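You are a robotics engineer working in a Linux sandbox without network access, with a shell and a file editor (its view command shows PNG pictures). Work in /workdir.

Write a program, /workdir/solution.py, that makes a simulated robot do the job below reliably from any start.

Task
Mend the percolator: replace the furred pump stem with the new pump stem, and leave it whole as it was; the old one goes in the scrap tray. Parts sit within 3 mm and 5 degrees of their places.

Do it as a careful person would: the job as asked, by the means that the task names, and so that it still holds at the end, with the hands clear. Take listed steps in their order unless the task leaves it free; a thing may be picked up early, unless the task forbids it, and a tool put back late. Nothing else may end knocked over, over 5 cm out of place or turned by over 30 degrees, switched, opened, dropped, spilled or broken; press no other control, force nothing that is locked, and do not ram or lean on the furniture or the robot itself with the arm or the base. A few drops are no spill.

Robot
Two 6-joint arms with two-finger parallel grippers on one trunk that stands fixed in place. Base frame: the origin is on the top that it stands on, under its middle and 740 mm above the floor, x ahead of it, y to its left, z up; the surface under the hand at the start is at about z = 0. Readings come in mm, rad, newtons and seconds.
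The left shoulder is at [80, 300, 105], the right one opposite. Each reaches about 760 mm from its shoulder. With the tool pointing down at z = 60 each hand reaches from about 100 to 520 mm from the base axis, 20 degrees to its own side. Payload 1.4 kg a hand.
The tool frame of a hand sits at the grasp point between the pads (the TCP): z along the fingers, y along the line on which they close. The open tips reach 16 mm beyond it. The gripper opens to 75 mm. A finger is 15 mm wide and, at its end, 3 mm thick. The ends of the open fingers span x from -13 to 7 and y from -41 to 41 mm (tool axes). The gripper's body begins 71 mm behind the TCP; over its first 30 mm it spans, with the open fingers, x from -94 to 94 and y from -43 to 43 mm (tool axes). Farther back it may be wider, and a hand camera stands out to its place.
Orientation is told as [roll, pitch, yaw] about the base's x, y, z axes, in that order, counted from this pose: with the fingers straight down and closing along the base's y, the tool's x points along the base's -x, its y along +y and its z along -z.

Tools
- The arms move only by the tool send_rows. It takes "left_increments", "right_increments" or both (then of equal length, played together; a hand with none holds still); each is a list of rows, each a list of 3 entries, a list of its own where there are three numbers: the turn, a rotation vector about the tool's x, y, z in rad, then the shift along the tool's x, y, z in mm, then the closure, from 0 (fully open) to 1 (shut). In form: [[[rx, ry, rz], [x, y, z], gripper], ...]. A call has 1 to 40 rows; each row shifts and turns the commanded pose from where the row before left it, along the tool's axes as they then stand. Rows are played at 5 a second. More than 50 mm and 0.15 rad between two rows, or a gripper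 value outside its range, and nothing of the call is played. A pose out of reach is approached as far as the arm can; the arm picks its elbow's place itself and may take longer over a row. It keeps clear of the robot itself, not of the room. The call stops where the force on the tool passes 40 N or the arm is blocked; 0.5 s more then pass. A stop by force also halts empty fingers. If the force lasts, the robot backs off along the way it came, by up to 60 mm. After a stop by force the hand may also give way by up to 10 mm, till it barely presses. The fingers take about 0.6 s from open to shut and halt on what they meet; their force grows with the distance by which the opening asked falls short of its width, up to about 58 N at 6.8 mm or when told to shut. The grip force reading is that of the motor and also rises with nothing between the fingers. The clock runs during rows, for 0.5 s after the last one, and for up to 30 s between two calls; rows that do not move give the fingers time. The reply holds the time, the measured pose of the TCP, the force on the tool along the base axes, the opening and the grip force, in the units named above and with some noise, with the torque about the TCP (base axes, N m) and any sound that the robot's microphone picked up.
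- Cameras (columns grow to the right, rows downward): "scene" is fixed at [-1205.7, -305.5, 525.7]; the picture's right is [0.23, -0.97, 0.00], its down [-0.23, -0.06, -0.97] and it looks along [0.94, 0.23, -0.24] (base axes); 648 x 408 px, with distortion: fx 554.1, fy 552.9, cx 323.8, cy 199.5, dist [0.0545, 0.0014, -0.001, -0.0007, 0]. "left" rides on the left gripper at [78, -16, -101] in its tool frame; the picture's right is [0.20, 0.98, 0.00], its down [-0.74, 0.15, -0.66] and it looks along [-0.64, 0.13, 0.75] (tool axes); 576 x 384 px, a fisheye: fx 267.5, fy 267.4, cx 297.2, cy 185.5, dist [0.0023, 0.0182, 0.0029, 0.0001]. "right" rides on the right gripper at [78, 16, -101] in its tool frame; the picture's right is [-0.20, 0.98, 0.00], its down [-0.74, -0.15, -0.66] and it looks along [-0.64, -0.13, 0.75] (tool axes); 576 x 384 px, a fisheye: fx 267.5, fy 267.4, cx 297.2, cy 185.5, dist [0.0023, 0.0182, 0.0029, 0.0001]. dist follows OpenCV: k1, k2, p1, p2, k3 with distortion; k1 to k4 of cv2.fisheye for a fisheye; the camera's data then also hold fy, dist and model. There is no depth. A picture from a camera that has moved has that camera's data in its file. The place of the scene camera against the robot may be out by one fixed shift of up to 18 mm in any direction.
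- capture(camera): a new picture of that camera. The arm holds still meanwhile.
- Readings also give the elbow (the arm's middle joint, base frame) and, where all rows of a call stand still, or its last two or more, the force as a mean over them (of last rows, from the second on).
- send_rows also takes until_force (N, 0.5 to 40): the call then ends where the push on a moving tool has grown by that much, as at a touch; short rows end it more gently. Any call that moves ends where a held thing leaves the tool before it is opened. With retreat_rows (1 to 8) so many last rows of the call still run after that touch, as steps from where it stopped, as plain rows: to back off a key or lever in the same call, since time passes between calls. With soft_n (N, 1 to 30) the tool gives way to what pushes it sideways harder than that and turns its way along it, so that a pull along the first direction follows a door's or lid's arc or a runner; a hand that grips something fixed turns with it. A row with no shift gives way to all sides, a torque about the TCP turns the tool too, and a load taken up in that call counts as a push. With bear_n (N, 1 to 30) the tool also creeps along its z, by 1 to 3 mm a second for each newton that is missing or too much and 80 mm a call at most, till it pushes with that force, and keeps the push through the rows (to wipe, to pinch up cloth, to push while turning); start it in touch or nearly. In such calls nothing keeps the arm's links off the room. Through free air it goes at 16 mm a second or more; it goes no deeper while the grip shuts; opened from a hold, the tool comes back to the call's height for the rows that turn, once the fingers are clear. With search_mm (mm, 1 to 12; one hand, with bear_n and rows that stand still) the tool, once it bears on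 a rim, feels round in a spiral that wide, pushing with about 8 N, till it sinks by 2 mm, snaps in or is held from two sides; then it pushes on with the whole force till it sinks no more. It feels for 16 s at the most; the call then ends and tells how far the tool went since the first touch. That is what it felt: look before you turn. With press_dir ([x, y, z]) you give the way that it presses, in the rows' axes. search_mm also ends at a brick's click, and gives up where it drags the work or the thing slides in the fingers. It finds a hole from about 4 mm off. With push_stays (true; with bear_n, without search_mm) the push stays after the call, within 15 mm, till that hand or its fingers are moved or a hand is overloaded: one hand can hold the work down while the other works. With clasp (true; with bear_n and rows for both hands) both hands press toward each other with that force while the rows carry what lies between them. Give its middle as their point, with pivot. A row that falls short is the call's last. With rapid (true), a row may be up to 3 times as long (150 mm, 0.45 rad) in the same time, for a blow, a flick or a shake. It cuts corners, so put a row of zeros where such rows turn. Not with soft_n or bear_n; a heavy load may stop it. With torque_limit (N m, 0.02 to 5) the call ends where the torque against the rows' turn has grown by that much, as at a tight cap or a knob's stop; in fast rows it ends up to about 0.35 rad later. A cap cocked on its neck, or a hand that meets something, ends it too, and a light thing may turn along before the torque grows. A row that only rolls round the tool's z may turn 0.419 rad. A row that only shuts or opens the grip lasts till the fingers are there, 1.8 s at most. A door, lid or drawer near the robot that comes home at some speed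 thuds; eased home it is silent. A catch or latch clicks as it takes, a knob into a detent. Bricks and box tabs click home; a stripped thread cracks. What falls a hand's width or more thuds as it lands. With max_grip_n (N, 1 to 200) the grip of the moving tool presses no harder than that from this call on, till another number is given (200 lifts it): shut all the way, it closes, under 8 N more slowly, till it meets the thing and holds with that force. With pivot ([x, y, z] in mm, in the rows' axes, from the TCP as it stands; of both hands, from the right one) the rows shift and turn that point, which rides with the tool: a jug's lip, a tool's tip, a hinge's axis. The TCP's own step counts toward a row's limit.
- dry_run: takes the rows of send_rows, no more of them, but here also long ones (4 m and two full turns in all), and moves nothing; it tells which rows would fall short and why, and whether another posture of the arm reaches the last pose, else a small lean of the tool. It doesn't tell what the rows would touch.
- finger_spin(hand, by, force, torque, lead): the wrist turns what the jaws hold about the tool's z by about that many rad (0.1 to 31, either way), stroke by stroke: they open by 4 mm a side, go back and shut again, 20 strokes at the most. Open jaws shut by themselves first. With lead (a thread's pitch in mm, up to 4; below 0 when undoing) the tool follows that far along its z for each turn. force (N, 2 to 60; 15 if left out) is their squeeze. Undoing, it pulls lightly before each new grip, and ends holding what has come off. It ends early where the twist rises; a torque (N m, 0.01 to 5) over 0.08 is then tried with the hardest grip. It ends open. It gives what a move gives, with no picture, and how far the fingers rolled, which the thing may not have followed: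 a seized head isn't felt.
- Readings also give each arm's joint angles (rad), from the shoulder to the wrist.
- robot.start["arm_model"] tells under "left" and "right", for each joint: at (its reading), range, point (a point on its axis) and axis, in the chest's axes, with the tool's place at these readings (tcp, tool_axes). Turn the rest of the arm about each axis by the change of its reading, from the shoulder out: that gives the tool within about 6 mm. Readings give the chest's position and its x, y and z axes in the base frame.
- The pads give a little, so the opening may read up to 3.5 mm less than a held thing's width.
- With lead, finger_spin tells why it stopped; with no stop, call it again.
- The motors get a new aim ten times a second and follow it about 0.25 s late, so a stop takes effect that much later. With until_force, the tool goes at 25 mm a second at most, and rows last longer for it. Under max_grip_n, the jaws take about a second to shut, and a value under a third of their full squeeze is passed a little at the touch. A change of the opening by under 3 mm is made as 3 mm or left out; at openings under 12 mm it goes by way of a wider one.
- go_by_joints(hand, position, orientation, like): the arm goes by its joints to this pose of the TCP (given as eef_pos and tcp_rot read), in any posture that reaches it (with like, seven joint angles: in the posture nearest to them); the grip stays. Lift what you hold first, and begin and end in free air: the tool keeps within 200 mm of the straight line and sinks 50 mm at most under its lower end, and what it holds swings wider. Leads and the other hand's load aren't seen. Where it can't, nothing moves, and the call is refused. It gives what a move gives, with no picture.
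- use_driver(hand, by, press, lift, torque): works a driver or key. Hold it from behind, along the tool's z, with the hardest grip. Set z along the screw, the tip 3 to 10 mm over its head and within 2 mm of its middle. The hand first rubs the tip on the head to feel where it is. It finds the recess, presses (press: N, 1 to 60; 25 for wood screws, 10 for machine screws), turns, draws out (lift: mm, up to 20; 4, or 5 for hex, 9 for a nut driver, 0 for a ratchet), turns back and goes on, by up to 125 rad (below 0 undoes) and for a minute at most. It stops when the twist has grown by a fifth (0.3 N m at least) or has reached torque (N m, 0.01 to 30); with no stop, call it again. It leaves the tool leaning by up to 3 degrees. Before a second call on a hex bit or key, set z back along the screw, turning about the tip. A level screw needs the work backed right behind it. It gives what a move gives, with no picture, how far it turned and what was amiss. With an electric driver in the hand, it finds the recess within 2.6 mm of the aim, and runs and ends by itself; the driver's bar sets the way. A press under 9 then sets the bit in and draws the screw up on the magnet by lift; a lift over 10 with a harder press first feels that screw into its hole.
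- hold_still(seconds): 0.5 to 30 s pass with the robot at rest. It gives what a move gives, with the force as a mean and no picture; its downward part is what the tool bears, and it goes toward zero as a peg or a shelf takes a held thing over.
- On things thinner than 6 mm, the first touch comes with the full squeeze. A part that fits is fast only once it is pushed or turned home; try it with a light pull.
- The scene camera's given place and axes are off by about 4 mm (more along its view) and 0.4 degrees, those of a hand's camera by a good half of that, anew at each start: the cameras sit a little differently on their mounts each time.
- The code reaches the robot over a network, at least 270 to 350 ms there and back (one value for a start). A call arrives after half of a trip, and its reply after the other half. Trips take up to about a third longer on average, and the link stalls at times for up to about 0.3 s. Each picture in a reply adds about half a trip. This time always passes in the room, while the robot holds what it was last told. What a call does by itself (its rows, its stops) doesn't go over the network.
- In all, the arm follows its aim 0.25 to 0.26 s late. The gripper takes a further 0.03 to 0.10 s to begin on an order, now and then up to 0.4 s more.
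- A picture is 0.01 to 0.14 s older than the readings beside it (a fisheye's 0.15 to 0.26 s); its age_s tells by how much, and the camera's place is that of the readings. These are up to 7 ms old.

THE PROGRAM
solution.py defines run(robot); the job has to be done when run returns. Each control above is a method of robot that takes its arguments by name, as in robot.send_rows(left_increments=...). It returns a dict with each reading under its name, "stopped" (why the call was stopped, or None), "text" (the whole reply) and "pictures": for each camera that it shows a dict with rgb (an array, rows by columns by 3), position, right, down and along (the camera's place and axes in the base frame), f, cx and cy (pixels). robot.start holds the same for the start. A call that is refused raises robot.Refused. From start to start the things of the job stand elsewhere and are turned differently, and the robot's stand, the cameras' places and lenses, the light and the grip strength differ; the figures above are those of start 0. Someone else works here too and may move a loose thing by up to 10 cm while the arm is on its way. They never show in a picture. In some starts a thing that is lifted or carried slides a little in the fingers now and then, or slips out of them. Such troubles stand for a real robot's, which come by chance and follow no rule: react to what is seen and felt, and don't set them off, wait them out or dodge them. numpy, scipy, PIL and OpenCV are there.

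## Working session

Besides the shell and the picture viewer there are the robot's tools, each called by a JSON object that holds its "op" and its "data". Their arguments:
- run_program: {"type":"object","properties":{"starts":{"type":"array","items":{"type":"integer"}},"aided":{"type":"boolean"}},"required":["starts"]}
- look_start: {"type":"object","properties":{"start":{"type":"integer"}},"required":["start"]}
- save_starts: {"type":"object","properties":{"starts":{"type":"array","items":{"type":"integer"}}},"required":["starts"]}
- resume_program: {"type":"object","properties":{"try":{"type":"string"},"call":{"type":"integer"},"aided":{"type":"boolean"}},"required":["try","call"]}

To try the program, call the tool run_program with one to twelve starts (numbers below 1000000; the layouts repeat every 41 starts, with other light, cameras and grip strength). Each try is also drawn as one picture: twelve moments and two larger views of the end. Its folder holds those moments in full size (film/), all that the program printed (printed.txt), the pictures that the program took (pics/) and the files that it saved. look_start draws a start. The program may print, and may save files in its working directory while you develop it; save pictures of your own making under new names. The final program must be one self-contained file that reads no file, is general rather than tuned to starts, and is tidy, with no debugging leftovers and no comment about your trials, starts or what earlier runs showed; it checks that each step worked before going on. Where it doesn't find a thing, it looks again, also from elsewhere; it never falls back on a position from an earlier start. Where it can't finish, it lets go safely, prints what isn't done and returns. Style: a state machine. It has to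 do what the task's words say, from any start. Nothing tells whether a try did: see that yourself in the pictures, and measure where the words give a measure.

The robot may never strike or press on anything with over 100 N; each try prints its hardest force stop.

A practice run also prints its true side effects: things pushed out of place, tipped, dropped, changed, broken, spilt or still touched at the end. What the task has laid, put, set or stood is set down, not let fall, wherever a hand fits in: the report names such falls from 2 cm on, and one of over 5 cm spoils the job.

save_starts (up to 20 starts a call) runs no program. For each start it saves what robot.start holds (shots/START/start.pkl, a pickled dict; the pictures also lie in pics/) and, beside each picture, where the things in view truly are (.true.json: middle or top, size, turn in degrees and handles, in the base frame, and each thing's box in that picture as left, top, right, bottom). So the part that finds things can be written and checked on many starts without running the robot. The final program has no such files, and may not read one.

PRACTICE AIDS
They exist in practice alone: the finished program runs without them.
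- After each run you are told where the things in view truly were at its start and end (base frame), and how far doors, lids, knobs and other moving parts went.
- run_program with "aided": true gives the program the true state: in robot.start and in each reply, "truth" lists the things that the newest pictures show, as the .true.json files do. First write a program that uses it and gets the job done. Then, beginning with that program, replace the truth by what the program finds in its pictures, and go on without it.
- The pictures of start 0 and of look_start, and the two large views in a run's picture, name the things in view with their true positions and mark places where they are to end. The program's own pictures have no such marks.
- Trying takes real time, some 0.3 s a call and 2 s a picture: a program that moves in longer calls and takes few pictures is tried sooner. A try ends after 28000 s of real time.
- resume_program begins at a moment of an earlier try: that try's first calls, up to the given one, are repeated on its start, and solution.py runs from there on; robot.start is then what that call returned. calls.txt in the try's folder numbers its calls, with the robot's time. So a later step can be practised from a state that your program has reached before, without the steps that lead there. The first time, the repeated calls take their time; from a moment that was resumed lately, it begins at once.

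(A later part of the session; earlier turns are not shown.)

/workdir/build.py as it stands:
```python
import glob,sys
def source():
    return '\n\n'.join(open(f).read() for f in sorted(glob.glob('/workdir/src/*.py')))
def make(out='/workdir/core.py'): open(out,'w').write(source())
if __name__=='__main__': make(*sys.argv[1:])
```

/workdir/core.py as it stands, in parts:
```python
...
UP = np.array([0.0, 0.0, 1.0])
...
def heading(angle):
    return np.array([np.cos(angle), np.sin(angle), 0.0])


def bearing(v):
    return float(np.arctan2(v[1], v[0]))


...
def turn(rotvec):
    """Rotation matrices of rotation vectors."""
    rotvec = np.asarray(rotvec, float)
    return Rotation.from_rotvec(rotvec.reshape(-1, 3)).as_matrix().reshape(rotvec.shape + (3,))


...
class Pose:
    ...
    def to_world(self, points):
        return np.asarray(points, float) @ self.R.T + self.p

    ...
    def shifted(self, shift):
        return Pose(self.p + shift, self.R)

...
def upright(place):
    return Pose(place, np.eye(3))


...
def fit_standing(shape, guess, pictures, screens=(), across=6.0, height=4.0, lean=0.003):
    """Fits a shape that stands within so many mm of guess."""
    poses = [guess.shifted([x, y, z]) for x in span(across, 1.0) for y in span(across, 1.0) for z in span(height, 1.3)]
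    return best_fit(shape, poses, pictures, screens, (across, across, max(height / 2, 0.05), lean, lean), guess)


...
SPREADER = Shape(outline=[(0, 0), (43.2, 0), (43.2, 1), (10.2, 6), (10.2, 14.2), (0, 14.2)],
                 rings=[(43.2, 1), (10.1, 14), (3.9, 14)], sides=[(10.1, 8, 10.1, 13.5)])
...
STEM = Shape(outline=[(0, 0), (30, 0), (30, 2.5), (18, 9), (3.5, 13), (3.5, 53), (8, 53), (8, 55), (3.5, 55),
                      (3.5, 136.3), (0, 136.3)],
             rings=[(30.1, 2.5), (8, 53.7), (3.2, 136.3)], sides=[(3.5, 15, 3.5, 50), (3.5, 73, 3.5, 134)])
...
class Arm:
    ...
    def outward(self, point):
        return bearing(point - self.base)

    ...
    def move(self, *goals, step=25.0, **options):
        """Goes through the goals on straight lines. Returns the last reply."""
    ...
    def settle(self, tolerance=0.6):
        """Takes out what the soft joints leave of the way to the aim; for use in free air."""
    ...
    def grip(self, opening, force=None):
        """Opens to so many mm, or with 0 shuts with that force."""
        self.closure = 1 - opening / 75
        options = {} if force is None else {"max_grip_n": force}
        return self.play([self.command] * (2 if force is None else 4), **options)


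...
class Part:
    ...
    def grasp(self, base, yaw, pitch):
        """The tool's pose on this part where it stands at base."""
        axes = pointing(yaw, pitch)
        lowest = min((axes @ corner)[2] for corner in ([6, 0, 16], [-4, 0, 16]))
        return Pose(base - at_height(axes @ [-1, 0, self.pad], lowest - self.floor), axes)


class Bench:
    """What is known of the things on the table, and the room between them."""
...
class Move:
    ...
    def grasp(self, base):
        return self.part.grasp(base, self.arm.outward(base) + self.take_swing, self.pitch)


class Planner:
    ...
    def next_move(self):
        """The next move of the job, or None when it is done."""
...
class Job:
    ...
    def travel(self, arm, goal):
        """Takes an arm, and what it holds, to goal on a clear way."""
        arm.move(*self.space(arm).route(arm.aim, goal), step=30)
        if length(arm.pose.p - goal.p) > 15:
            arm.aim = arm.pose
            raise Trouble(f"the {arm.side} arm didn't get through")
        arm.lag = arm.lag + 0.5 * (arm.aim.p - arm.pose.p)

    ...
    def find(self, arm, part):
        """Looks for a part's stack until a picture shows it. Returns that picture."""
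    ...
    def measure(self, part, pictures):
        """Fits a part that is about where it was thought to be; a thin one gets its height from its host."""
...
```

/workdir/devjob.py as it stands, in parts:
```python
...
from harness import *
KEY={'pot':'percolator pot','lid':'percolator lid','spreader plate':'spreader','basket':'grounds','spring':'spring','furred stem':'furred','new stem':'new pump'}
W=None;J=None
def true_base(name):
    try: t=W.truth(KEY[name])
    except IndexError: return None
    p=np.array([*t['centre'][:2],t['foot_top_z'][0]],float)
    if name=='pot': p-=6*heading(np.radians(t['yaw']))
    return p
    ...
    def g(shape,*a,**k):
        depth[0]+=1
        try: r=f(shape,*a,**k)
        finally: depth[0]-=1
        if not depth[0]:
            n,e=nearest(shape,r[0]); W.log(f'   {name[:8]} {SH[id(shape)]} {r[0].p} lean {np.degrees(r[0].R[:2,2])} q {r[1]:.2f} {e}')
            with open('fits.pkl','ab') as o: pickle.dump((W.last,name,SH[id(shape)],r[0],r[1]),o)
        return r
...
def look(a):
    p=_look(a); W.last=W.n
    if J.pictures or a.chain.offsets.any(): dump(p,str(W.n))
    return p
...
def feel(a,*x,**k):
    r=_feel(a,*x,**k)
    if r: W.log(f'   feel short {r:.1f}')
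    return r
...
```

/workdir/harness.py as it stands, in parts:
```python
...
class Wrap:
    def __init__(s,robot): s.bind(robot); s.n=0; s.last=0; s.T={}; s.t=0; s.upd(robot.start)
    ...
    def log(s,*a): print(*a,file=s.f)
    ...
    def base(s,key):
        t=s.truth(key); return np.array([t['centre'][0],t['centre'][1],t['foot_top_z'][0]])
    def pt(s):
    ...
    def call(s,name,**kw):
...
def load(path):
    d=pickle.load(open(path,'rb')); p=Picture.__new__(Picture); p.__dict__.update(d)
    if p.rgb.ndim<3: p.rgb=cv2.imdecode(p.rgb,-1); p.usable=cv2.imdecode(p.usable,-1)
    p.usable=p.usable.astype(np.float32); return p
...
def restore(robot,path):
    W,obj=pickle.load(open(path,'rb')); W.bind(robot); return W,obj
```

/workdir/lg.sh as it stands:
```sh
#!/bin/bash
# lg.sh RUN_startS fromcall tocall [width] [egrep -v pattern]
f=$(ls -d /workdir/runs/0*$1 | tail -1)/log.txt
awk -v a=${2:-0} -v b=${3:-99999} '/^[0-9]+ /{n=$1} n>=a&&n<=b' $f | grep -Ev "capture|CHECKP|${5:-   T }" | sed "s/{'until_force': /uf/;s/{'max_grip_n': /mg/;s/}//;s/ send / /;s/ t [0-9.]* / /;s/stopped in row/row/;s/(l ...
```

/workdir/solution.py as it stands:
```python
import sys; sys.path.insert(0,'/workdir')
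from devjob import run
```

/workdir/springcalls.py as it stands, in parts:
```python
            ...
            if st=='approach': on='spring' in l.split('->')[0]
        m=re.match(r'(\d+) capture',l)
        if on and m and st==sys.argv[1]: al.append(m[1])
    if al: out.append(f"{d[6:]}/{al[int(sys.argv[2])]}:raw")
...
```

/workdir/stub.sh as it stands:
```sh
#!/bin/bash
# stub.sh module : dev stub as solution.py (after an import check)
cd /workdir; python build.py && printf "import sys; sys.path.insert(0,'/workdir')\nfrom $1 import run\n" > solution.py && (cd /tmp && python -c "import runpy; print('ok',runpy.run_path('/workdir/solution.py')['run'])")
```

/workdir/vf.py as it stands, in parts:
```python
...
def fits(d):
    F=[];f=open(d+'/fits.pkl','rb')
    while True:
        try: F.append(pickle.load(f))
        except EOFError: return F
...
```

```bash
cd /workdir && ./lg.sh 27_start18 123 166 210 "fit_held" | cut -c1-260; echo; ./lg.sh 27_start19 160 183 200 "zzz"| cut -c1-330
```

```text
   search_s STEM [101.4 -79.4   3.2] lean [0. 0.] q 0.82 err [-2.6  2.6  3.2] tilt 0
   T percopot [308.0,85.0] [0.0,125.0] t0 | newstem [198.0,-86.0] [0.0,137.0] t0 | percolid [260.0,492.0] [0.0,47.0] t0 | scraptray [400.0,-300.0] [0.0,28.0] t0 | spreaplat [403.0,482.0] [0.0,15.0] t0 | furrest
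== choose call 123
== approach call 123 left spring -> new stem pitch 35 swings [0. 0.]
124 l 1  [95.6,42.9,192.3] F [-0.7,0.4,0.0] w 74.8 0.0
   search_s STEM [102.9 -80.3   2.2] lean [0. 0.] q 0.81 err [-1.1  1.7  2.2] tilt 0
== grasp call 125
126 l 6  [143.3,-43.5,188.6] F [-0.5,0.5,-0.8] w 74.8 0.0
128 l 6  [76.4,-94.6,187.7] F [0.5,1.2,-1.1] w 74.8 0.0
   fit_stan STEM [101.4 -83.1   1.3] lean [0.9 0.4] q 0.82 err [-2.6 -1.1  1.3] tilt 0
130 l 1  [96.4,-88.6,176.1] F [-0.8,-0.2,1.1] w 56.7 0.1
131 l 16 uf5 [96.4,-90.3,86.1] F [-0.3,0.3,0.9] w 38.6 0.0
132 l 1  [96.3,-91.2,84.8] F [0.0,0.0,0.1] w 38.6 0.1
133 l 4 mg15 [96.2,-92.0,84.7] F [0.0,-0.7,-0.8] w 12.6 19.0
== lift call 133
134 l 16 uf8 [95.4,-90.0,178.7] F [0.1,0.8,-0.6] w 12.6 18.2
   T percopot [308.0,85.0] [0.0,125.0] t0 | newstem [198.0,-86.0] [0.0,137.0] t0 | percolid [260.0,492.0] [0.0,47.0] t0 | scraptray [400.0,-300.0] [0.0,28.0] t0 | spreaplat [403.0,482.0] [0.0,15.0] t0 | furrest
== align call 135
136 l 3  [131.4,-79.6,191.3] F [0.0,-1.6,0.4] w 12.6 19.1
138 l 5  [229.4,-43.6,192.3] F [-0.6,0.8,-1.2] w 12.6 18.0
   fit_stan STEM [195.1 -83.1   3.2] lean [0.2 1.3] q 0.83 err [-2.9  2.9  3.2] tilt 0
== seat call 139
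   REL spring out 10.0 side 0.0 pitch 35 nudge 0
140 l 6  [189.8,-85.5,181.7] F [-0.1,1.3,-0.9] w 12.6 18.4
141 l 1  [189.7,-85.5,181.8] F [-0.4,1.5,0.1] w 12.6 18.1
142 l 1  [189.9,-87.3,182.8] F [0.9,0.3,-1.0] w 12.6 18.0
143 l 1  [189.9,-87.4,182.8] F [0.4,1.1,-0.5] w 12.6 18.2
144 l 1  [189.9,-86.8,181.5] F [0.6,-1.1,0.1] w 12.6 19.0
145 l 3 uf5 [189.9,-87.2,173.1] F [0.8,-1.5,1.2] w 12.6 19.1
146 l 1  [189.6,-87.0,172.4] F [0.6,-0.4,0.4] w 12.6 18.4
147 l 1  [190.3,-86.7,172.8] F [0.1,-2.0,0.0] w 12.6 18.7
148 l 1  [190.3,-86.7,172.8] F [0.6,-0.5,-0.1] w 12.6 18.6
149 l 1  [189.9,-86.8,172.9] F [0.6,-0.4,-0.3] w 12.6 18.3
150 l 40 uf3 [190.9,-87.7,94.2] F [-0.5,0.8,-0.6] w 12.6 18.2
151 l 8 uf3 [191.6,-89.0,83.3] F [-0.1,0.2,-0.3] w 12.6 18.4 row 8 TOUCH
   feel short 4.6
== release call 151
152 l 2  [191.8,-88.0,82.5] F [-0.6,0.3,0.2] w 36.5 0.1
153 l 10  [192.1,-88.0,174.9] F [1.2,0.5,-0.5] w 36.5 0.1
== check call 153
154 l 5  [177.3,-10.5,189.3] F [-0.4,1.3,-0.1] w 75.0 0.0
   search_s STEM [199.  -91.3   0.1] lean [0. 0.] q 0.88 err [ 0.  -1.3  0.1] tilt 0
   T percopot [308.0,85.0] [0.0,125.0] t0 | newstem [199.0,-90.0] [0.0,137.0] t0 | percolid [260.0,492.0] [0.0,47.0] t0 | scraptray [400.0,-300.0] [0.0,28.0] t0 | spreaplat [403.0,482.0] [0.0,15.0] t0 | furrest
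== choose call 155
== approach call 155 left new stem -> pot pitch 35 swings [0. 0.]
156 l 1  [180.0,-16.0,191.3] F [-0.5,1.0,-1.5] w 75.0 0.1
   search_s STEM [198.2 -90.7   1.1] lean [0. 0.] q 0.86 err [-0.8 -0.7  1.1] tilt 0
== grasp call 157
158 l 5  [193.6,-100.2,177.4] F [0.5,1.5,-0.5] w 75.0 0.0
   fit_stan STEM [196.9 -90.4  -0.2] lean [0.5 0.2] q 0.83 err [-2.1 -0.4 -0.2] tilt 0
160 l 1  [192.4,-99.9,174.8] F [-0.7,0.5,-0.1] w 56.9 0.1
161 l 8 uf5 [192.8,-100.7,134.2] F [-0.5,-0.3,-0.2] w 30.0 0.0
162 l 1  [192.7,-100.3,132.5] F [0.2,-0.1,0.6] w 30.0 0.1
163 l 4 mg35 [192.7,-100.7,132.3] F [0.4,1.1,0.5] w 5.7 35.8
== lift call 163
164 l 6 uf8 [192.4,-99.1,166.5] F [-0.6,1.7,-0.3] w 5.7 36.3
   T percopot [308.0,85.0] [0.0,125.0] t0 | newstem [198.0,-89.0] [34.0,173.0] t1 | percolid [260.0,492.0] [0.0,47.0] t0 | scraptray [400.0,-300.0] [0.0,28.0] t0 | spreaplat [403.0,482.0] [0.0,15.0] t0 | furres
== align call 165
166 l 17  [230.2,50.3,266.3] F [-0.2,-0.8,-0.2] w 5.7 36.0

161 l 5  [292.1,93.2,174.9] F [-0.4,0.1,-0.5] w 13.0 14.8
   fit_stan STEM [270.3  27.7   3.2] lean [-0.3  0.9] q 0.80 err [-2.7  1.7  3.2] tilt 0
== seat call 162
   REL spring out 6.1 side 1.2 pitch 35 nudge 0
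163 l 6  [271.0,40.9,166.0] F [-0.4,1.2,0.4] w 13.0 14.1
164 l 1  [272.2,39.4,165.4] F [-0.9,1.7,-0.4] w 13.0 14.5
165 l 1  [272.5,40.0,166.3] F [0.0,-0.1,0.0] w 13.0 14.6
166 l 3 uf5 [272.3,40.3,157.4] F [0.8,-0.5,0.3] w 13.0 14.5
167 l 1  [272.7,40.6,157.4] F [-0.5,0.1,0.8] w 13.0 14.8
168 l 1  [271.8,39.8,157.7] F [0.8,-0.6,-0.3] w 13.0 14.4
169 l 1  [271.8,39.8,157.7] F [-0.5,-0.3,0.6] w 13.0 14.6
170 l 1  [271.2,40.0,156.3] F [0.9,-0.2,0.2] w 13.0 14.9
171 l 40 uf3 [272.6,37.7,151.2] F [-0.9,0.7,-0.7] w 13.0 14.6 row 5 TOUCH
172 l 40 uf3 [274.3,35.3,150.7] F [-0.1,0.0,-0.8] w 13.0 14.8 row 4 TOUCH
   feel short 88.1
173 l 3  [273.9,35.7,166.9] F [-1.3,1.1,-1.4] w 13.0 14.5
   T percopot [354.0,174.0] [0.0,125.0] t0 | spreaplat [401.0,480.0] [0.0,15.0] t0 | percolid [260.0,492.0] [0.0,47.0] t0 | furrestem [204.0,-58.0] [0.0,137.0] t0 | scraptray [350.0,-150.0] [0.0,28.0]
== align call 173
174 l 5  [213.4,33.8,180.6] F [0.2,-1.3,1.2] w 13.0 14.5
176 l 5  [288.5,94.6,178.8] F [0.0,-1.1,0.4] w 0.0 17.1 heard: thud row 5 the held thing left the tool; the commanded pose is now the measured one
!!  align Slipped('something slipped from the left hand')
   T percopot [354.0,174.0] [0.0,125.0] t0 | spreaplat [401.0,480.0] [0.0,15.0] t0 | percolid [260.0,492.0] [0.0,47.0] t0 | furrestem [204.0,-58.0] [0.0,137.0] t0 | scraptray [350.0,-150.0] [0.0,28.0]
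== recover call 176
177 l 2  [288.7,94.8,178.8] F [-0.4,0.2,0.5] w 37.0 0.1
== check call 177
178 l 7  [215.0,184.0,178.2] F [0.6,0.2,0.0] w 75.0 0.0
   search_s SPRING [222.7 -44.6  -0.1] lean [0. 0.] q 0.49 err [ 132.7 -197.6    2.9] tilt 90
180 l 6  [284.1,166.8,180.9] F [-1.7,0.7,-0.9] w 75.0 0.1
   search_s SPRING [219.9 -32.2  -0. ] lean [0. 0.] q 0.33 err [ 129.9 -185.2    3. ] tilt 90
182 l 11  [246.4,118.5,210.7] F [0.0,0.3,-0.6] w 75.0 0.0
   search_s SPRING [220.8 -41.1   0.3] lean [0. 0.] q 0.62 err [ 130.8 -194.1    3.3] tilt 90
   T percopot [354.0,174.0] [0.0,125.0] t0 | spreaplat [401.0,480.0] [0.0,15.0] t0 | percolid [260.0,492.0] [0.0,47.0] t0 | furrestem [204.0,-58.0] [0.0,137.0] t0 | scraptray [350.0,-150.0] [0.0,28.0]
== choose call 183
!!  choose Trouble('there is no way to put the spring aside')
   T percopot [354.0,174.0] [0.0,125.0] t0 | spreaplat [401.0,480.0] [0.0,15.0] t0 | percolid [260.0,492.0] [0.0,47.0] t0 | furrestem [204.0,-58.0] [0.0,137.0] t0 | scraptray [350.0,-150.0] [0.0,28.0]
== recover call 183
   T percopot [354.0,174.0] [0.0,125.0] t0 | spreaplat [401.0,480.0] [0.0,15.0] t0 | percolid [260.0,492.0] [0.0,47.0] t0 | furrestem [204.0,-58.0] [0.0,137.0] t0 | scraptray [350.0,-150.0] [0.0,28.0]
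== choose call 183
!!  choose Trouble('there is no way to put the spring aside')
   T percopot [354.0,174.0] [0.0,125.0] t0 | spreaplat [401.0,480.0] [0.0,15.0] t0 | percolid [260.0,492.0] [0.0,47.0] t0 | furrestem [204.0,-58.0] [0.0,137.0] t0 | scraptray [350.0,-150.0] [0.0,28.0]
== recover call 183
   T percopot [354.0,174.0] [0.0,125.0] t0 | spreaplat [401.0,480.0] [0.0,15.0] t0 | percolid [260.0,492.0] [0.0,47.0] t0 | furrestem [204.0,-58.0] [0.0,137.0] t0 | scraptray [350.0,-150.0] [0.0,28.0]
== choose call 183
!!  choose Trouble('there is no way to put the spring aside')
   T percopot [354.0,174.0] [0.0,125.0] t0 | spreaplat [401.0,480.0] [0.0,15.0] t0 | percolid [260.0,492.0] [0.0,47.0] t0 | furrestem [204.0,-58.0] [0.0,137.0] t0 | scraptray [350.0,-150.0] [0.0,28.0]
== recover call 183
   T percopot [354.0,174.0] [0.0,125.0] t0 | spreaplat [401.0,480.0] [0.0,15.0] t0 | percolid [260.0,492.0] [0.0,47.0] t0 | furrestem [204.0,-58.0] [0.0,137.0] t0 | scraptray [350.0,-150.0] [0.0,28.0]
== choose call 183
!!  choose Trouble('there is no way to put the spring aside')
   T percopot [354.0,174.0] [0.0,125.0] t0 | spreaplat [401.0,480.0] [0.0,15.0] t0 | percolid [260.0,492.0] [0.0,47.0] t0 | furrestem [204.0,-58.0] [0.0,137.0] t0 | scraptray [350.0,-150.0] [0.0,28.0]
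== recover call 183
   T percopot [354.0,174.0] [0.0,125.0] t0 | spreaplat [401.0,480.0] [0.0,15.0] t0 | percolid [260.0,492.0] [0.0,47.0] t0 | furrestem [204.0,-58.0] [0.0,137.0] t0 | scraptray [350.0,-150.0] [0.0,28.0]
== choose call 183
!!  choose Trouble('there is no way to put the spring aside')
   T percopot [354.0,174.0] [0.0,125.0] t0 | spreaplat [401.0,480.0] [0.0,15.0] t0 | percolid [260.0,492.0] [0.0,47.0] t0 | furrestem [204.0,-58.0] [0.0,137.0] t0 | scraptray [350.0,-150.0] [0.0,28.0]
== recover call 183
   T percopot [354.0,174.0] [0.0,125.0] t0 | spreaplat [401.0,480.0] [0.0,15.0] t0 | percolid [260.0,492.0] [0.0,47.0] t0 | furrestem [204.0,-58.0] [0.0,137.0] t0 | scraptray [350.0,-150.0] [0.0,28.0]
== choose call 183
!!  choose Trouble('there is no way to put the spring aside')
   T percopot [354.0,174.0] [0.0,125.0] t0 | spreaplat [401.0,480.0] [0.0,15.0] t0 | percolid [260.0,492.0] [0.0,47.0] t0 | furrestem [204.0,-58.0] [0.0,137.0] t0 | scraptray [350.0,-150.0] [0.0,28.0]
== recover call 183
   T percopot [354.0,174.0] [0.0,125.0] t0 | spreaplat [401.0,480.0] [0.0,15.0] t0 | percolid [260.0,492.0] [0.0,47.0] t0 | furrestem [204.0,-58.0] [0.0,137.0] t0 | scraptray [350.0,-150.0] [0.0,28.0]
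== choose call 183
!!  choose Trouble('there is no way to put the spring aside')
   T percopot [354.0,174.0] [0.0,125.0] t0 | spreaplat [401.0,480.0] [0.0,15.0] t0 | percolid [260.0,492.0] [0.0,47.0] t0 | furrestem [204.0,-58.0] [0.0,137.0] t0 | scraptray [350.0,-150.0] [0.0,28.0]
== recover call 183
   T percopot [354.0,174.0] [0.0,125.0] t0 | spreaplat [401.0,480.0] [0.0,15.0] t0 | percolid [260.0,492.0] [0.0,47.0] t0 | furrestem [204.0,-58.0] [0.0,137.0] t0 | scraptray [350.0,-150.0] [0.0,28.0]
== choose call 183
!!  choose Trouble('there is no way to put the spring aside')
   T percopot [354.0,174.0] [0.0,125.0] t0 | spreaplat [401.0,480.0] [0.0,15.0] t0 | percolid [260.0,492.0] [0.0,47.0] t0 | furrestem [204.0,-58.0] [0.0,137.0] t0 | scraptray [350.0,-150.0] [0.0,28.0]
== recover call 183
   T percopot [354.0,174.0] [0.0,125.0] t0 | spreaplat [401.0,480.0] [0.0,15.0] t0 | percolid [260.0,492.0] [0.0,47.0] t0 | furrestem [204.0,-58.0] [0.0,137.0] t0 | scraptray [350.0,-150.0] [0.0,28.0]
== choose call 183
!!  choose Trouble('there is no way to put the spring aside')
   T percopot [354.0,174.0] [0.0,125.0] t0 | spreaplat [401.0,480.0] [0.0,15.0] t0 | percolid [260.0,492.0] [0.0,47.0] t0 | furrestem [204.0,-58.0] [0.0,137.0] t0 | scraptray [350.0,-150.0] [0.0,28.0]
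== recover call 183
   T percopot [354.0,174.0] [0.0,125.0] t0 | spreaplat [401.0,480.0] [0.0,15.0] t0 | percolid [260.0,492.0] [0.0,47.0] t0 | furrestem [204.0,-58.0] [0.0,137.0] t0 | scraptray [350.0,-150.0] [0.0,28.0]
== choose call 183
!!  choose Trouble('there is no way to put the spring aside')
   T percopot [354.0,174.0] [0.0,125.0] t0 | spreaplat [401.0,480.0] [0.0,15.0] t0 | percolid [260.0,492.0] [0.0,47.0] t0 | furrestem [204.0,-58.0] [0.0,137.0] t0 | scraptray [350.0,-150.0] [0.0,28.0]
== recover call 183
   T percopot [354.0,174.0] [0.0,125.0] t0 | spreaplat [401.0,480.0] [0.0,15.0] t0 | percolid [260.0,492.0] [0.0,47.0] t0 | furrestem [204.0,-58.0] [0.0,137.0] t0 | scraptray [350.0,-150.0] [0.0,28.0]
== choose call 183
!!  choose Trouble('there is no way to put the spring aside')
   T percopot [354.0,174.0] [0.0,125.0] t0 | spreaplat [401.0,480.0] [0.0,15.0] t0 | percolid [260.0,492.0] [0.0,47.0] t0 | furrestem [204.0,-58.0] [0.0,137.0] t0 | scraptray [350.0,-150.0] [0.0,28.0]
== recover call 183
   T percopot [354.0,174.0] [0.0,125.0] t0 | spreaplat [401.0,480.0] [0.0,15.0] t0 | percolid [260.0,492.0] [0.0,47.0] t0 | furrestem [204.0,-58.0] [0.0,137.0] t0 | scraptray [350.0,-150.0] [0.0,28.0]
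== choose call 183
!!  choose Trouble('there is no way to put the spring aside')
   T percopot [354.0,174.0] [0.0,125.0] t0 | spreaplat [401.0,480.0] [0.0,15.0] t0 | percolid [260.0,492.0] [0.0,47.0] t0 | furrestem [204.0,-58.0] [0.0,137.0] t0 | scraptray [350.0,-150.0] [0.0,28.0]
== recover call 183
   T percopot [354.0,174.0] [0.0,125.0] t0 | spreaplat [401.0,480.0] [0.0,15.0] t0 | percolid [260.0,492.0] [0.0,47.0] t0 | furrestem [204.0,-58.0] [0.0,137.0] t0 | scraptray [350.0,-150.0] [0.0,28.0]
== choose call 183
!!  choose Trouble('there is no way to put the spring aside')
   T percopot [354.0,174.0] [0.0,125.0] t0 | spreaplat [401.0,480.0] [0.0,15.0] t0 | percolid [260.0,492.0] [0.0,47.0] t0 | furrestem [204.0,-58.0] [0.0,137.0] t0 | scraptray [350.0,-150.0] [0.0,28.0]
== recover call 183
   T percopot [354.0,174.0] [0.0,125.0] t0 | spreaplat [401.0,480.0] [0.0,15.0] t0 | percolid [260.0,492.0] [0.0,47.0] t0 | furrestem [204.0,-58.0] [0.0,137.0] t0 | scraptray [350.0,-150.0] [0.0,28.0]
== choose call 183
!!  choose Trouble('there is no way to put the spring aside')
   T percopot [354.0,174.0] [0.0,125.0] t0 | spreaplat [401.0,480.0] [0.0,15.0] t0 | percolid [260.0,492.0] [0.0,47.0] t0 | furrestem [204.0,-58.0] [0.0,137.0] t0 | scraptray [350.0,-150.0] [0.0,28.0]
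== recover call 183
   T percopot [354.0,174.0] [0.0,125.0] t0 | spreaplat [401.0,480.0] [0.0,15.0] t0 | percolid [260.0,492.0] [0.0,47.0] t0 | furrestem [204.0,-58.0] [0.0,137.0] t0 | scraptray [350.0,-150.0] [0.0,28.0]
== choose call 183
== finish call 183
```

```bash
cd /workdir && cat > sl.sh <<'EOF'
#!/bin/bash
# sl.sh RUN pattern before after width : log lines round the first few matches
f=$(ls -d /workdir/runs/0*$1 | tail -1)/log.txt
grep -Ev "capture|CHECKP|^   T " $f | grep -E -m${6:-1} -B${3:-4} -A${4:-4} "$2" | sed "s/{'until_force': /uf/;s/{'max_grip_n': /mg/;s/}//;s/ send / /;s/ t [0-9.]* / /;s/stopped in row/row/;s/(left hand): //;s/(right hand): //;s/, /,/g" | cut -c1-${5:-130}
EOF
chmod +x sl.sh; for s in 24 25 29 31; do echo "#### $s"; ./sl.sh 27_start$s "left the tool" 7 8 125; done; grep -h REL runs/027*/log.txt | awk '{print $2,$4,$6,$10}' | sort | awk '{a[$1]=a[$1]" "$2"/"$3($4>0?"*":"")} END{for(k in a)print k,a[k]}'
```

```text
#### 24
212 l 1  [245.3,623.8,39.9] F [-0.3,-0.2,-0.5] w 36.8 0.1
213 l 1  [244.9,624.1,40.3] F [0.1,0.6,-0.8] w 36.8 0.1
214 l 4 mg30 [245.2,624.6,40.3] F [0.3,-0.1,0.7] w 12.8 27.6
== lift call 214
215 l 6 uf8 [244.1,623.5,73.7] F [-0.3,-1.1,-1.5] w 12.8 27.7
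   fit_held BASKET [250.1 629.3  35.9] lean [0.8 0.2] q 0.80 err [4.1 0.3 1.9] tilt 0
== align call 216
217 l 33  [335.6,304.3,172.9] F [0.7,0.8,-1.6] w 0.0 0.0 heard: thud row 25 the held thing left the tool; the commanded pose 
!!  align Slipped('something slipped from the left hand')
== recover call 217
218 l 2  [335.6,304.7,172.7] F [-0.1,-0.4,0.0] w 36.8 0.0
== check call 218
219 l 6  [240.2,316.9,182.8] F [-0.2,-0.1,0.9] w 75.2 0.1
   search_s BASKET [355.4 310.5   0.1] lean [0. 0.] q 0.72 err [-1.6  0.5  0.1] tilt 0
== choose call 220
== approach call 220 left basket -> new stem pitch 30 swings [0. 0.]
#### 25
82 l 1  [336.9,133.2,135.3] F [-0.2,0.7,-0.8] w 43.8 0.0
83 l 1  [337.5,132.8,136.3] F [-0.9,-0.2,-0.5] w 43.8 0.0
84 l 4 mg25 [337.5,132.8,136.2] F [0.0,0.2,-0.3] w 19.4 21.3
== lift call 84
85 l 7 uf8 [338.9,132.7,174.1] F [-1.2,0.4,-0.4] w 19.4 20.9
   fit_held SPREADER [347.2 124.1 156. ] lean [-0.5  0.1] q 0.69 err [-0.8  0.1  3. ] tilt 0
== set_down call 86
87 l 29  [414.3,292.3,146.4] F [-0.1,-0.9,1.0] w 0.0 0.1 heard: thud row 17 the held thing left the tool; the commanded pose 
!!  set_down Slipped('something slipped from the left hand')
== recover call 87
88 l 2  [414.2,292.1,146.5] F [-0.1,1.1,0.2] w 44.4 0.1
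89 l 3 uf10 [413.9,292.1,170.8] F [-1.6,-0.4,-0.3] w 44.4 0.1
== check call 89
90 l 5  [333.3,310.4,180.3] F [-0.6,-0.1,0.3] w 75.1 0.0
   search_s SPREADER [415.8 281.    3.4] lean [0. 0.] q 0.91 err [-1.2  0.   3.4] tilt 0
== choose call 91
#### 29
85 l 6 uf5 [212.5,30.7,146.7] F [-1.3,-0.9,0.4] w 42.9 0.0
86 l 1  [211.0,31.0,146.5] F [-0.2,0.0,0.6] w 42.9 0.1
87 l 4 mg25 [210.8,30.8,146.4] F [0.0,-1.1,0.0] w 19.2 22.7
== lift call 87
88 l 7 uf8 [210.0,31.2,184.1] F [0.0,1.3,-1.5] w 19.2 22.9
   fit_held SPREADER [217.4  25.5 156.1] lean [-0.8  0.8] q 0.72 err [-1.6  0.5  3.1] tilt 1
== set_down call 89
90 l 30  [281.6,411.9,204.0] F [-0.6,-0.3,-1.0] w 0.0 0.7 heard: thud row 21 the held thing left the tool; the commanded pose
!!  set_down Slipped('something slipped from the left hand')
== recover call 90
91 l 2  [281.5,412.0,204.0] F [-0.2,0.3,-0.5] w 44.0 0.0
== check call 91
92 l 5  [201.3,387.0,188.4] F [1.1,-0.2,0.8] w 75.1 0.0
   search_s SPREADER [299.2 390.4   3.4] lean [0. 0.] q 0.92 err [-3.8 -2.6  3.4] tilt 0
== choose call 93
== approach call 93 left basket -> [395.5 478.4   0. ] pitch 30 swings [0. 0.]
#### 31
   fit_stan SPREADER [411.9 160.8 117.6] lean [0.2 0. ] q 0.74 err [-2.1  2.8  2.6] tilt 0
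77 l 1  [404.8,162.7,167.2] F [-0.2,-0.6,-0.8] w 54.1 0.1
78 l 1  [403.8,163.6,168.7] F [-0.5,-0.3,-1.1] w 44.2 0.1
79 l 6 uf5 [402.9,164.3,138.3] F [0.7,0.9,-0.7] w 44.2 0.0
80 l 1  [404.0,164.0,137.6] F [0.3,-0.3,-0.4] w 44.2 0.2
81 l 1  [404.0,164.0,137.6] F [-0.2,-0.8,0.1] w 44.2 0.1
82 l 1  [404.1,163.8,137.1] F [0.1,0.3,0.5] w 44.2 0.1
83 l 4 mg25 [406.4,163.0,139.6] F [-0.7,0.2,1.8] w 0.0 25.9 row 1 the held thing left the tool; the commanded pose is now the
!!  grasp Slipped('something slipped from the left hand')
== recover call 83
84 l 2  [405.6,163.6,138.7] F [0.2,-0.1,0.1] w 43.8 0.1
85 l 4 uf10 [404.7,162.9,170.0] F [-0.3,0.6,-0.1] w 43.8 0.1
== choose call 85
== approach call 85 left spreader plate -> [417.  430.1   0. ] pitch 30 swings [0. 0.]
86 l 4  [379.9,186.5,208.6] F [0.3,-0.1,0.4] w 74.6 0.0
   search_s POT [418.7 159.6   0.9] lean [0. 0.] q 0.88 err [0.8 3.  0.9] tilt 0
basket  -0.0/-1.1 -0.5/1.0 -0.5/5.2 -1.1/1.4 -3.1/6.0* 0.8/2.1 1.1/2.0 1.3/4.9 1.8/4.0* 2.0/-1.0 2.6/3.5 2.7/1.0 2.8/1.0
new  -0.1/-1.2 -3.1/1.1 0.7/-0.3 1.3/-0.6 2.1/-0.3 2.1/2.8 2.2/0.3 3.4/-2.1 3.9/0.5 4.8/1.4 6.7/-4.4
lid  -0.1/1.0 -0.3/0.7 -0.8/-1.3 -1.8/1.0 0.5/4.2 1.1/2.2 1.3/-0.5 1.3/0.2 1.5/2.1 1.7/1.2 6.0/3.2
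spreader  -0.1/1.9 -0.3/2.5 -0.6/-1.8 -0.8/2.2 -0.9/0.8 -1.9/-0.7 -3.8/3.5 0.4/1.0 0.5/1.9 0.7/0.9 3.4/-3.1
spring  -0.1/2.2* 0.6/1.4 0.6/2.9* 0.7/2.0 1.3/-1.3 1.3/2.8 1.6/-0.1 10.0/0.0 2.2/0.1 2.2/2.1 3.3/4.6 4.8/0.9 5.4/3.3 6.1/1.2
```

```bash
cd /workdir && ./sl.sh 27_start29 "closed to 0" 9 0 120 3;  echo; ./sl.sh 27_start23 "closed to 0" 9 0 120; echo;  ./lg.sh 27_start31 86 110 120 "   T |search_s"
```

```text
== approach call 70 left spreader plate -> [395.5 478.4   0. ] pitch 30 swings [0. 0.]
71 l 28  [198.4,64.1,223.0] F [-0.4,0.4,-0.9] w 75.1 0.0
   search_s POT [206.   28.7   2.2] lean [0. 0.] q 0.86 err [-2.5  0.2  2.2] tilt 0
== grasp call 72
73 l 4  [197.6,31.6,179.0] F [0.2,0.2,2.5] w 75.1 0.1
   fit_stan SPREADER [205.   30.3 118.9] lean [0.1 0.5] q 0.78 err [-3.   1.3  3.9] tilt 0
75 l 1  [197.0,33.1,178.4] F [0.5,0.8,0.3] w 44.8 0.0
76 l 6 uf5 [196.6,32.6,147.5] F [0.4,0.1,0.3] w 44.8 0.0
77 l 4 mg25 [197.1,31.7,148.5] F [0.4,0.4,0.2] w 0.0 27.5
!!  grasp Trouble('the fingers closed to 0 mm on the spreader plate')
--
229 l 24  [211.6,373.1,188.4] F [0.9,-0.1,1.5] w 75.1 0.0
   search_s SPREADER [298.9 390.5   3.7] lean [0. 0.] q 0.88 err [-4.1 -2.5  3.7] tilt 0
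== grasp call 230
231 l 8  [292.6,388.4,61.2] F [-0.1,-0.2,0.1] w 75.1 0.1
   fit_stan SPREADER [297.4 390.1   2. ] lean [-0.2 -0.2] q 0.85 err [-5.6 -2.9  2. ] tilt 0
233 l 1  [290.9,387.7,58.5] F [1.0,0.0,0.8] w 57.0 0.1
234 l 6 uf5 [292.7,387.2,29.9] F [-0.4,0.2,-0.2] w 45.1 0.1
235 l 1  [291.8,387.6,29.5] F [-0.4,0.4,0.6] w 45.1 0.1
236 l 4 mg25 [291.6,387.4,28.8] F [0.2,0.0,-0.7] w 0.0 22.9
!!  grasp Trouble('the fingers closed to 0 mm on the spreader plate')
--
== approach call 238 left spreader plate -> new stem pitch 30 swings [0. 0.]
239 l 5  [207.5,372.0,185.9] F [0.6,-0.3,-0.3] w 74.7 0.1
   search_s SPREADER [312.7 391.7   3.6] lean [0. 0.] q 0.91 err [-3.3 -3.3  3.6] tilt 0
== grasp call 240
241 l 9  [304.1,390.1,62.6] F [0.6,0.3,0.3] w 74.7 0.1
   fit_stan SPREADER [310.9 392.6   1.8] lean [-0.2 -0.1] q 0.90 err [-5.1 -2.4  1.8] tilt 0
243 l 1  [304.6,390.1,60.1] F [-0.5,-0.2,0.5] w 58.8 0.0
244 l 5 uf5 [304.8,390.1,29.0] F [0.2,1.1,0.3] w 44.8 0.2
245 l 4 mg25 [306.3,391.7,29.6] F [-0.5,-0.7,0.3] w 0.0 25.3
!!  grasp Trouble('the fingers closed to 0 mm on the spreader plate')

== grasp call 73
74 l 4  [304.7,116.0,176.2] F [-0.3,0.8,1.0] w 74.5 0.1
   fit_stan SPREADER [305.8 115.4 115.2] lean [0.4 0.2] q 0.80 err [-6.2  2.4  0.2] tilt 0
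76 l 1  [303.8,117.3,176.2] F [0.1,-0.1,-0.2] w 50.5 0.1
77 l 6 uf5 [304.9,118.0,144.9] F [0.2,-0.3,-0.4] w 43.5 0.0
78 l 1  [303.3,118.0,144.3] F [0.9,-0.5,0.1] w 43.5 0.1
79 l 1  [302.9,117.0,144.2] F [-0.2,0.7,-0.2] w 43.5 0.1
80 l 1  [304.0,116.8,144.9] F [-0.4,-0.9,-1.2] w 43.5 0.2
81 l 4 mg25 [304.8,116.0,146.6] F [-1.7,0.8,2.8] w 0.0 45.4
!!  grasp Trouble('the fingers closed to 0 mm on the spreader plate')

86 l 4  [379.9,186.5,208.6] F [0.3,-0.1,0.4] w 74.6 0.0
== grasp call 87
88 l 4  [407.4,163.5,168.8] F [0.0,0.7,1.3] w 74.6 0.0
   fit_stan SPREADER [416.1 158.8 117.3] lean [ 0.2 -0. ] q 0.76 err [-1.9  2.8  2.3] tilt 0
90 l 1  [407.4,161.9,167.7] F [0.2,-0.1,0.2] w 62.7 0.1
91 l 6 uf5 [407.3,161.9,136.5] F [0.0,-0.7,0.6] w 43.8 0.0
92 l 1  [408.9,161.4,137.5] F [-0.7,0.1,-1.3] w 43.8 0.1
93 l 1  [408.6,161.5,137.3] F [0.1,0.0,0.1] w 43.8 0.1
94 l 4 mg25 [407.8,162.3,139.0] F [-0.9,0.1,1.6] w 0.0 41.7 row 1 the held thing left the tool; the commanded pose is no
!!  grasp Slipped('something slipped from the left hand')
== recover call 94
95 l 2  [407.4,162.2,138.7] F [0.2,0.4,0.3] w 43.5 0.1
96 l 4 uf10 [406.2,162.4,171.6] F [-1.0,-0.4,-0.2] w 43.5 0.0
== choose call 96
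== approach call 96 left spreader plate -> [417.  430.1   0. ] pitch 30 swings [0. 0.]
97 l 4  [384.5,187.4,211.3] F [-0.6,0.3,-0.9] w 74.6 0.1
== grasp call 98
99 l 4  [411.7,161.0,167.4] F [0.1,0.2,0.5] w 74.6 0.1
   fit_stan SPREADER [420.6 158.1 117.3] lean [ 0.4 -0.1] q 0.82 err [-2.4  2.1  2.3] tilt 0
101 l 1  [412.8,161.0,167.4] F [-0.6,1.0,0.5] w 52.2 0.0
102 l 6 uf5 [412.7,160.6,137.6] F [0.8,-0.4,1.8] w 43.5 0.0
103 l 4 mg25 [412.6,160.4,137.2] F [-0.3,0.2,0.6] w 19.5 27.1
== lift call 103
104 l 7 uf8 [412.4,161.2,173.8] F [-1.0,0.9,-1.7] w 19.5 27.2
   fit_held SPREADER [421.5 157.5 153.4] lean [ 0.8 -0.8] q 0.71 err [-0.5  3.5  1.4] tilt 1
== set_down call 105
106 l 21  [412.0,423.1,63.9] F [-0.6,-0.1,0.8] w 19.5 27.4
   fit_held SPREADER [416.7 431.   44.3] lean [-0.2  0.1] q 0.80 err [-4.3  1.   3.3] tilt 1
108 l 3  [411.6,423.6,36.3] F [0.4,0.3,0.4] w 19.5 27.3
109 l 13 uf4 [414.0,423.4,22.2] F [-0.7,0.2,0.8] w 19.2 27.8 row 7 TOUCH
   feel short 24.4
== release call 109
110 l 2  [413.7,422.5,22.2] F [-0.9,0.4,-0.3] w 43.2 0.0
```

```bash
cd /workdir && cat > t_grip.py <<'EOF'
from harness import *
from vf import fits
import sys,glob,re,collections
KEY={'LID':'lid','SPREADER':'spreader','BASKET':'basket','STEM':'old'}
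B=Bench.__new__(Bench)
class A: base=np.zeros(3)
Bench.__init__(B,[A,A])
for pat in sys.argv[1:]:
  R=collections.defaultdict(list)
  for d in glob.glob('runs/'+pat+'_*'):
    L=open(d+'/log.txt').read()
    lifts=[int(x) for x in re.findall(r'== lift call (\d+)',L)]
    F=[f for f in fits(d) if f[1]=='fit_held']
    for c0 in lifts:
        f=[f for f in F if c0<f[0]<=c0+4]
        if not f: continue
        c,_,s,pose,q=f[0]; p=load(f'{d}/p/{c}.pkl'); part=getattr(B,KEY[s])
        z=p.tool.R[:,2]; pitch=np.degrees(np.arccos(-z[2])); yaw=bearing(z)
        nominal=part.grasp(np.zeros(3),yaw,pitch)
        h=part.floor+5
        e=turn([0,0,-yaw])@(pose.to_world(h*UP)-p.tool.p+nominal.p-h*UP)
        R[s].append(e)
  for s,v in R.items():
    v=np.array(v); print(pat,s,len(v),'mean',v.mean(0),'sd',v.std(0),'out range',v[:,0].min().round(1),v[:,0].max().round(1),'z range',v[:,2].min().round(1),v[:,2].max().round(1))
EOF
python t_grip.py 025 027
```

```text
025 LID 20 mean [-0.2  0.3  0.2] sd [1.  0.4 0.6] out range -2.0 1.6 z range -0.7 1.6
025 SPREADER 20 mean [0.1 0.  0. ] sd [1.  0.3 0.8] out range -1.4 2.6 z range -1.4 1.7
025 BASKET 20 mean [-0.4  0.2 -0.2] sd [0.9 0.4 1.9] out range -2.1 0.9 z range -7.9 1.4
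025 STEM 31 mean [-0.8  0.1 -0. ] sd [2.4 0.5 1.6] out range -6.9 4.3 z range -3.1 2.8
027 LID 23 mean [-0.1 -0.  -0.6] sd [1.  1.2 2.6] out range -2.6 1.5 z range -12.3 2.0
027 SPREADER 23 mean [ 0.2 -0.3 -0.2] sd [1.3 1.1 0.9] out range -2.2 3.0 z range -1.7 1.4
027 BASKET 24 mean [-0.3 -0.  -0.2] sd [1.1 0.9 1.3] out range -2.2 3.3 z range -3.6 1.7
027 STEM 37 mean [-0.6 -0.2  0.3] sd [2.7 0.9 2.5] out range -7.9 5.6 z range -8.4 6.2
```

```bash
cd /workdir && cat > t_spr.py <<'EOF'
from harness import *
from vf import fits
import sys,glob,re
def tb(p,k):
    t=[t for n,t in p.T.items() if k in n][0]; return np.array([*t['centre'][:2],t['foot_top_z'][0]],float),t['tilt']
rows=[]
for d in sum([sorted(glob.glob('runs/'+p+'_*')) for p in sys.argv[1:]],[]):
    L=open(d+'/log.txt').read()
    m=re.search(r'== approach call \d+ \w+ spring -> new stem pitch (\d+)(.*?)== seat call.*?REL spring out (\S+) side (\S+)',L,re.S)
    if not m: continue
    caps=[int(x) for x in re.findall(r'\n(\d+) capture',m.group(2))][-5:]
    P=[load(f'{d}/p/{c}.pkl') for c in caps]
    yaw=bearing(P[2].tool.R[:,2]); Rz=turn([0,0,-yaw])
    out=[]
    E=[]
    for i,p in enumerate(P):
        st,_=tb(p,'furred' if i<3 else 'new pump')
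        pose,q=fit_standing(STEM,upright(st),[p],(),7,5)
        Rz=turn([0,0,-bearing(p.tool.R[:,2])])
        E.append(pose.p-st); out.append(f'{Rz@(pose.p-st)} {q:.2f}')
    # spring's apparent place in the tool frame, by each picture with truth
    G=[]
    for i in (2,3,4):
        sp,tilt=tb(P[i],'spring'); G.append(turn([0,0,-bearing(P[i].tool.R[:,2])])@(sp+E[i]-P[i].tool.p))
    off=turn([0,0,-yaw])@(tb(P[2],'spring')[0]-tb(P[2],'furred')[0])
    print(d[5:].replace('start',''),'REL',m.group(3),m.group(4),'| off',off[:2],'tilt',tilt,'| G',G[0][:2],(G[1]-G[0])[:2],(G[2]-G[0])[:2],'|',out[2],out[4])
    rows.append([float(m.group(3)),*off[:2],*G[0][:2],*(G[1]-G[0])[:2],*(G[2]-G[0])[:2]])
rows=np.array(rows); print(rows.mean(0),rows.std(0))
EOF
python t_spr.py 025 027 2>&1 | sed 's/  */ /g' | cut -c1-150
```

```text
025_1 REL 4.0 1.5 | off [0. 0.] tilt 0 | G [ 6.5 -2. ] [ 4.6 -0.6] [1.6 1.1] | [ 0.3 0.1 -2.9] 0.83 [ 3.5 4.8 -3.8] 0.87
025_10 REL 1.6 3.0 | off [0. 0.] tilt 1 | G [ 4.4 -1.1] [ 5.5 -1.1] [ 2.7 -0.2] | [-0.1 -0.9 -0.1] 0.83 [ 3.3 0.2 -0.6] 0.91
025_12 REL 1.7 1.7 | off [-1. 0.1] tilt 1 | G [4.7 0.1] [ 6.1 -3.7] [ 4.5 -2.4] | [-4.3 1. -1.8] 0.86 [ 0.7 -0.9 -2.4] 0.82
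025_14 REL 3.1 1.3 | off [0. 0.] tilt 1 | G [ 3.4 -1.2] [ 6.7 -3.1] [ 2.9 -1.4] | [-3.2 -1.1 -2.6] 0.88 [-0.5 -1.5 -1.9] 0.81
025_17 REL 1.6 -1.8 | off [-3. -0.2] tilt 1 | G [ 0.9 -0.5] [ 7.7 -2.6] [ 4.2 -2. ] | [-5.9 -1. -2.3] 0.76 [5.9 0.2 0.1] 0.89
025_4 REL 0.1 1.7 | off [-0.2 1. ] tilt 0 | G [7.5 0.5] [ 0.6 -2.3] [ 2.4 -0.8] | [-1.5 1.6 -5.4] 0.81 [-1.2 0.1 -5.2] 0.86
025_5 REL 1.5 1.3 | off [-0.1 -1. ] tilt 1 | G [ 7.5 -0.2] [ 4. -2.6] [ 3.1 -1.5] | [-3.8 -0.1 -4.6] 0.76 [-1.2 1.9 -4.6] 0.83
025_7 REL 3.3 2.3 | off [-1.1 1.9] tilt 1 | G [3.6 0.8] [ 5.7 -3. ] [ 4.3 -1.9] | [-3.8 -1. -2. ] 0.80 [ 3.8 -0.7 -2.8] 0.79
025_9 REL 4.2 0.2 | off [ 0.1 -1. ] tilt 3 | G [ 6.9 -2.4] [-1.8 -0.8] [ 0.8 -1.8] | [ 2.3 -2.2 2.2] 0.70 [ 3.3 -4.1 -3.1] 0.88
027_15 REL 1.3 -1.3 | off [ 0.1 -2. ] tilt 1 | G [10.2 2.1] [ 5.6 -1.6] [5.5 1.5] | [0.2 0.5 3. ] 0.83 [ 7.7 11.4 2.2] 0.75
027_18 REL 10.0 0.0 | off [-2.1 -0.8] tilt 2 | G [ 2.2 -2. ] [0.2 1. ] [ 2. -2.1] | [-0.2 -2.5 1.4] 0.83 [ 2.7 -3.8 -2.6] 0.89
027_19 REL 6.1 1.2 | off [-0.7 -1.9] tilt 2 | G [ 5.6 -1.6] [-0.6 0.8] [ 1.2 -0.5] | [ 0.1 -2.8 2.7] 0.82 [ 1.4 -2.7 -0.4] 0.85
027_20 REL 0.6 1.4 | off [ 1. -0.1] tilt 1 | G [ 6.5 -0.9] [ 6.8 -3.5] [ 4.6 -1.4] | [-0.6 0.6 1.1] 0.87 [0.2 3.7 1.5] 0.78
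027_21 REL 2.2 0.1 | off [-2.6 -1.5] tilt 1 | G [ 6.6 -1.2] [ 4.6 -1.7] [9.2 0.2] | [ 3.5 1.8 -2.3] 0.84 [ 8.4 6.2 -7.1] 0.76
027_23 REL 2.2 2.1 | off [-2.1 0.8] tilt 1 | G [1.2 0.4] [ 7. -4.7] [ 5.2 -3. ] | [-6.4 0.7 -1.7] 0.84 [-2. -4.5 1.9] 0.86
027_24 REL 0.7 2.0 | off [-1.1 0.9] tilt 1 | G [5.4 0.8] [ 6.1 -4.4] [ 5.9 -1.5] | [-1.2 -0.3 -0.8] 0.83 [-1.9 -1.6 0.3] 0.90
027_25 REL 1.6 -0.1 | off [ 1.3 -1.8] tilt 1 | G [ 8.3 -2.1] [-0.5 2.2] [ 1.6 -0. ] | [2.9 0.4 3.1] 0.86 [ 5.1 -0.2 -1.7] 0.85
027_27 REL 4.8 0.9 | off [ 0.3 -2.8] tilt 2 | G [ 5.5 -0.9] [ 4.9 -2.5] [ 1.9 -0.8] | [-0. -2.2 0.7] 0.80 [ 2.6 -0.7 -0.1] 0.84
027_28 REL 1.3 2.8 | off [0. 0.] tilt 1 | G [ 7.4 -0.2] [ 4.7 -2. ] [4.8 0.4] | [ 1.6 -2.8 -3.6] 0.80 [ 2.4 0.1 -0.5] 0.79
027_29 REL 3.3 4.6 | off [-1. -0.2] tilt 1 | G [ 2.4 -2.7] [ 3. -1.6] [ 2.1 -0.8] | [-3.1 -0.7 -2.2] 0.86 [-0.3 -1.4 -2.6] 0.76
027_31 REL 5.4 3.3 | off [-0.7 -1.9] tilt 0 | G [ 6.6 -2.1] [ 2.9 -0.6] [ 2.6 -0.4] | [-1.2 0.4 3. ] 0.77 [0.8 1.1 2. ] 0.71
[ 2.9 -0.6 -0.5 5.4 -0.8 4. -1.8 3.5 -0.9] [2.2 1.1 1.2 2.4 1.2 2.8 1.7 2. 1.1]
```

```bash
cd /workdir && ls runs/027_start29/ck_* | tr '\n' ' '; cat > exp8.py <<'EOF'
from harness import *
import devjob
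def run(robot):
    W,(J,state)=restore(robot,'/workdir/runs/027_start29/ck_228.pkl'); devjob.W=W; devjob.J=J
    arm=J.arms[0]; part=J.bench.spreader
    J.move=J.planner.next_move(); move=J.move
    J.find(arm,part)
    def meas():
        arm.closure=0.0
        J.travel(arm,move.grasp(part.pose.p).shifted(30*UP))
        pose=J.measure(part,[arm.look()]); return pose
    out=heading(arm.outward(part.pose.p))
    for opening in (44,27):
        pose=meas(); g=move.grasp(pose.p)
        arm.closure=1-opening/75; arm.move(g.shifted(12*UP)); arm.settle(1.0)
        s=arm.feel(g.shifted(-15*UP),3,2,slack=20)
        W.log('RES touch opening',opening,'tips at',6-15+s,'now',6+arm.pose.p[2]-g.p[2]); arm.move(g.shifted(30*UP))
    for do,dz in [(0,0),(-2,0),(2,0),(4,0),(6,0),(8,0),(4,2),(2,2),(0,2),(0,-1.5),(-2,-1.5),(-4,-1.5),(2,-1.5),(4,3.5),(2,3.5)]:
        pose=meas(); g0=move.grasp(pose.p); g=g0.shifted(do*out+dz*UP)
        arm.closure=1-44/75; arm.move(g.shifted(30*UP)); arm.settle(1.5)
        s=arm.feel(g,5,6); arm.settle(0.5)
        p=arm.look(); now,q=fit_standing(SPREADER,pose,[p],(),3,3)
        e=turn([0,0,-bearing(out)])@(arm.pose.p-g0.p-(now.p-pose.p)); e0=turn([0,0,-bearing(out)])@(arm.pose.p-g0.p)
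        t0=devjob.true_base('spreader plate'); before=arm.pose.p
        try: arm.grip(0,25)
        except Slipped: pass
        w=arm.width; rise=arm.pose.p-before
        arm.grip(44); arm.move(arm.pose.shifted(30*UP)); arm.look()
        W.log('RES',do,dz,'read',e0,'seen',e,'%.2f'%q,'short %.1f'%s,'w',w,'hand moved',rise,'part moved',devjob.true_base('spreader plate')-t0)
        part.place=upright(part.place.p+devjob.true_base('spreader plate')-t0)
EOF
./stub.sh exp8
```

```text
runs/027_start29/ck_110.pkl runs/027_start29/ck_128.pkl runs/027_start29/ck_143.pkl runs/027_start29/ck_157.pkl runs/027_start29/ck_174.pkl runs/027_start29/ck_185.pkl runs/027_start29/ck_203.pkl runs/027_start29/ck_213.pkl runs/027_start29/ck_228.pkl runs/027_start29/ck_236.pkl runs/027_start29/ck_238.pkl runs/027_start29/ck_245.pkl runs/027_start29/ck_247.pkl runs/027_start29/ck_256.pkl runs/027_start29/ck_269.pkl runs/027_start29/ck_279.pkl runs/027_start29/ck_298.pkl runs/027_start29/ck_324.pkl runs/027_start29/ck_44.pkl runs/027_start29/ck_70.pkl runs/027_start29/ck_77.pkl runs/027_start29/ck_79.pkl runs/027_start29/ck_90.pkl runs/027_start29/ck_93.pkl ok <function run at 0x7ff59079c5e0>
```

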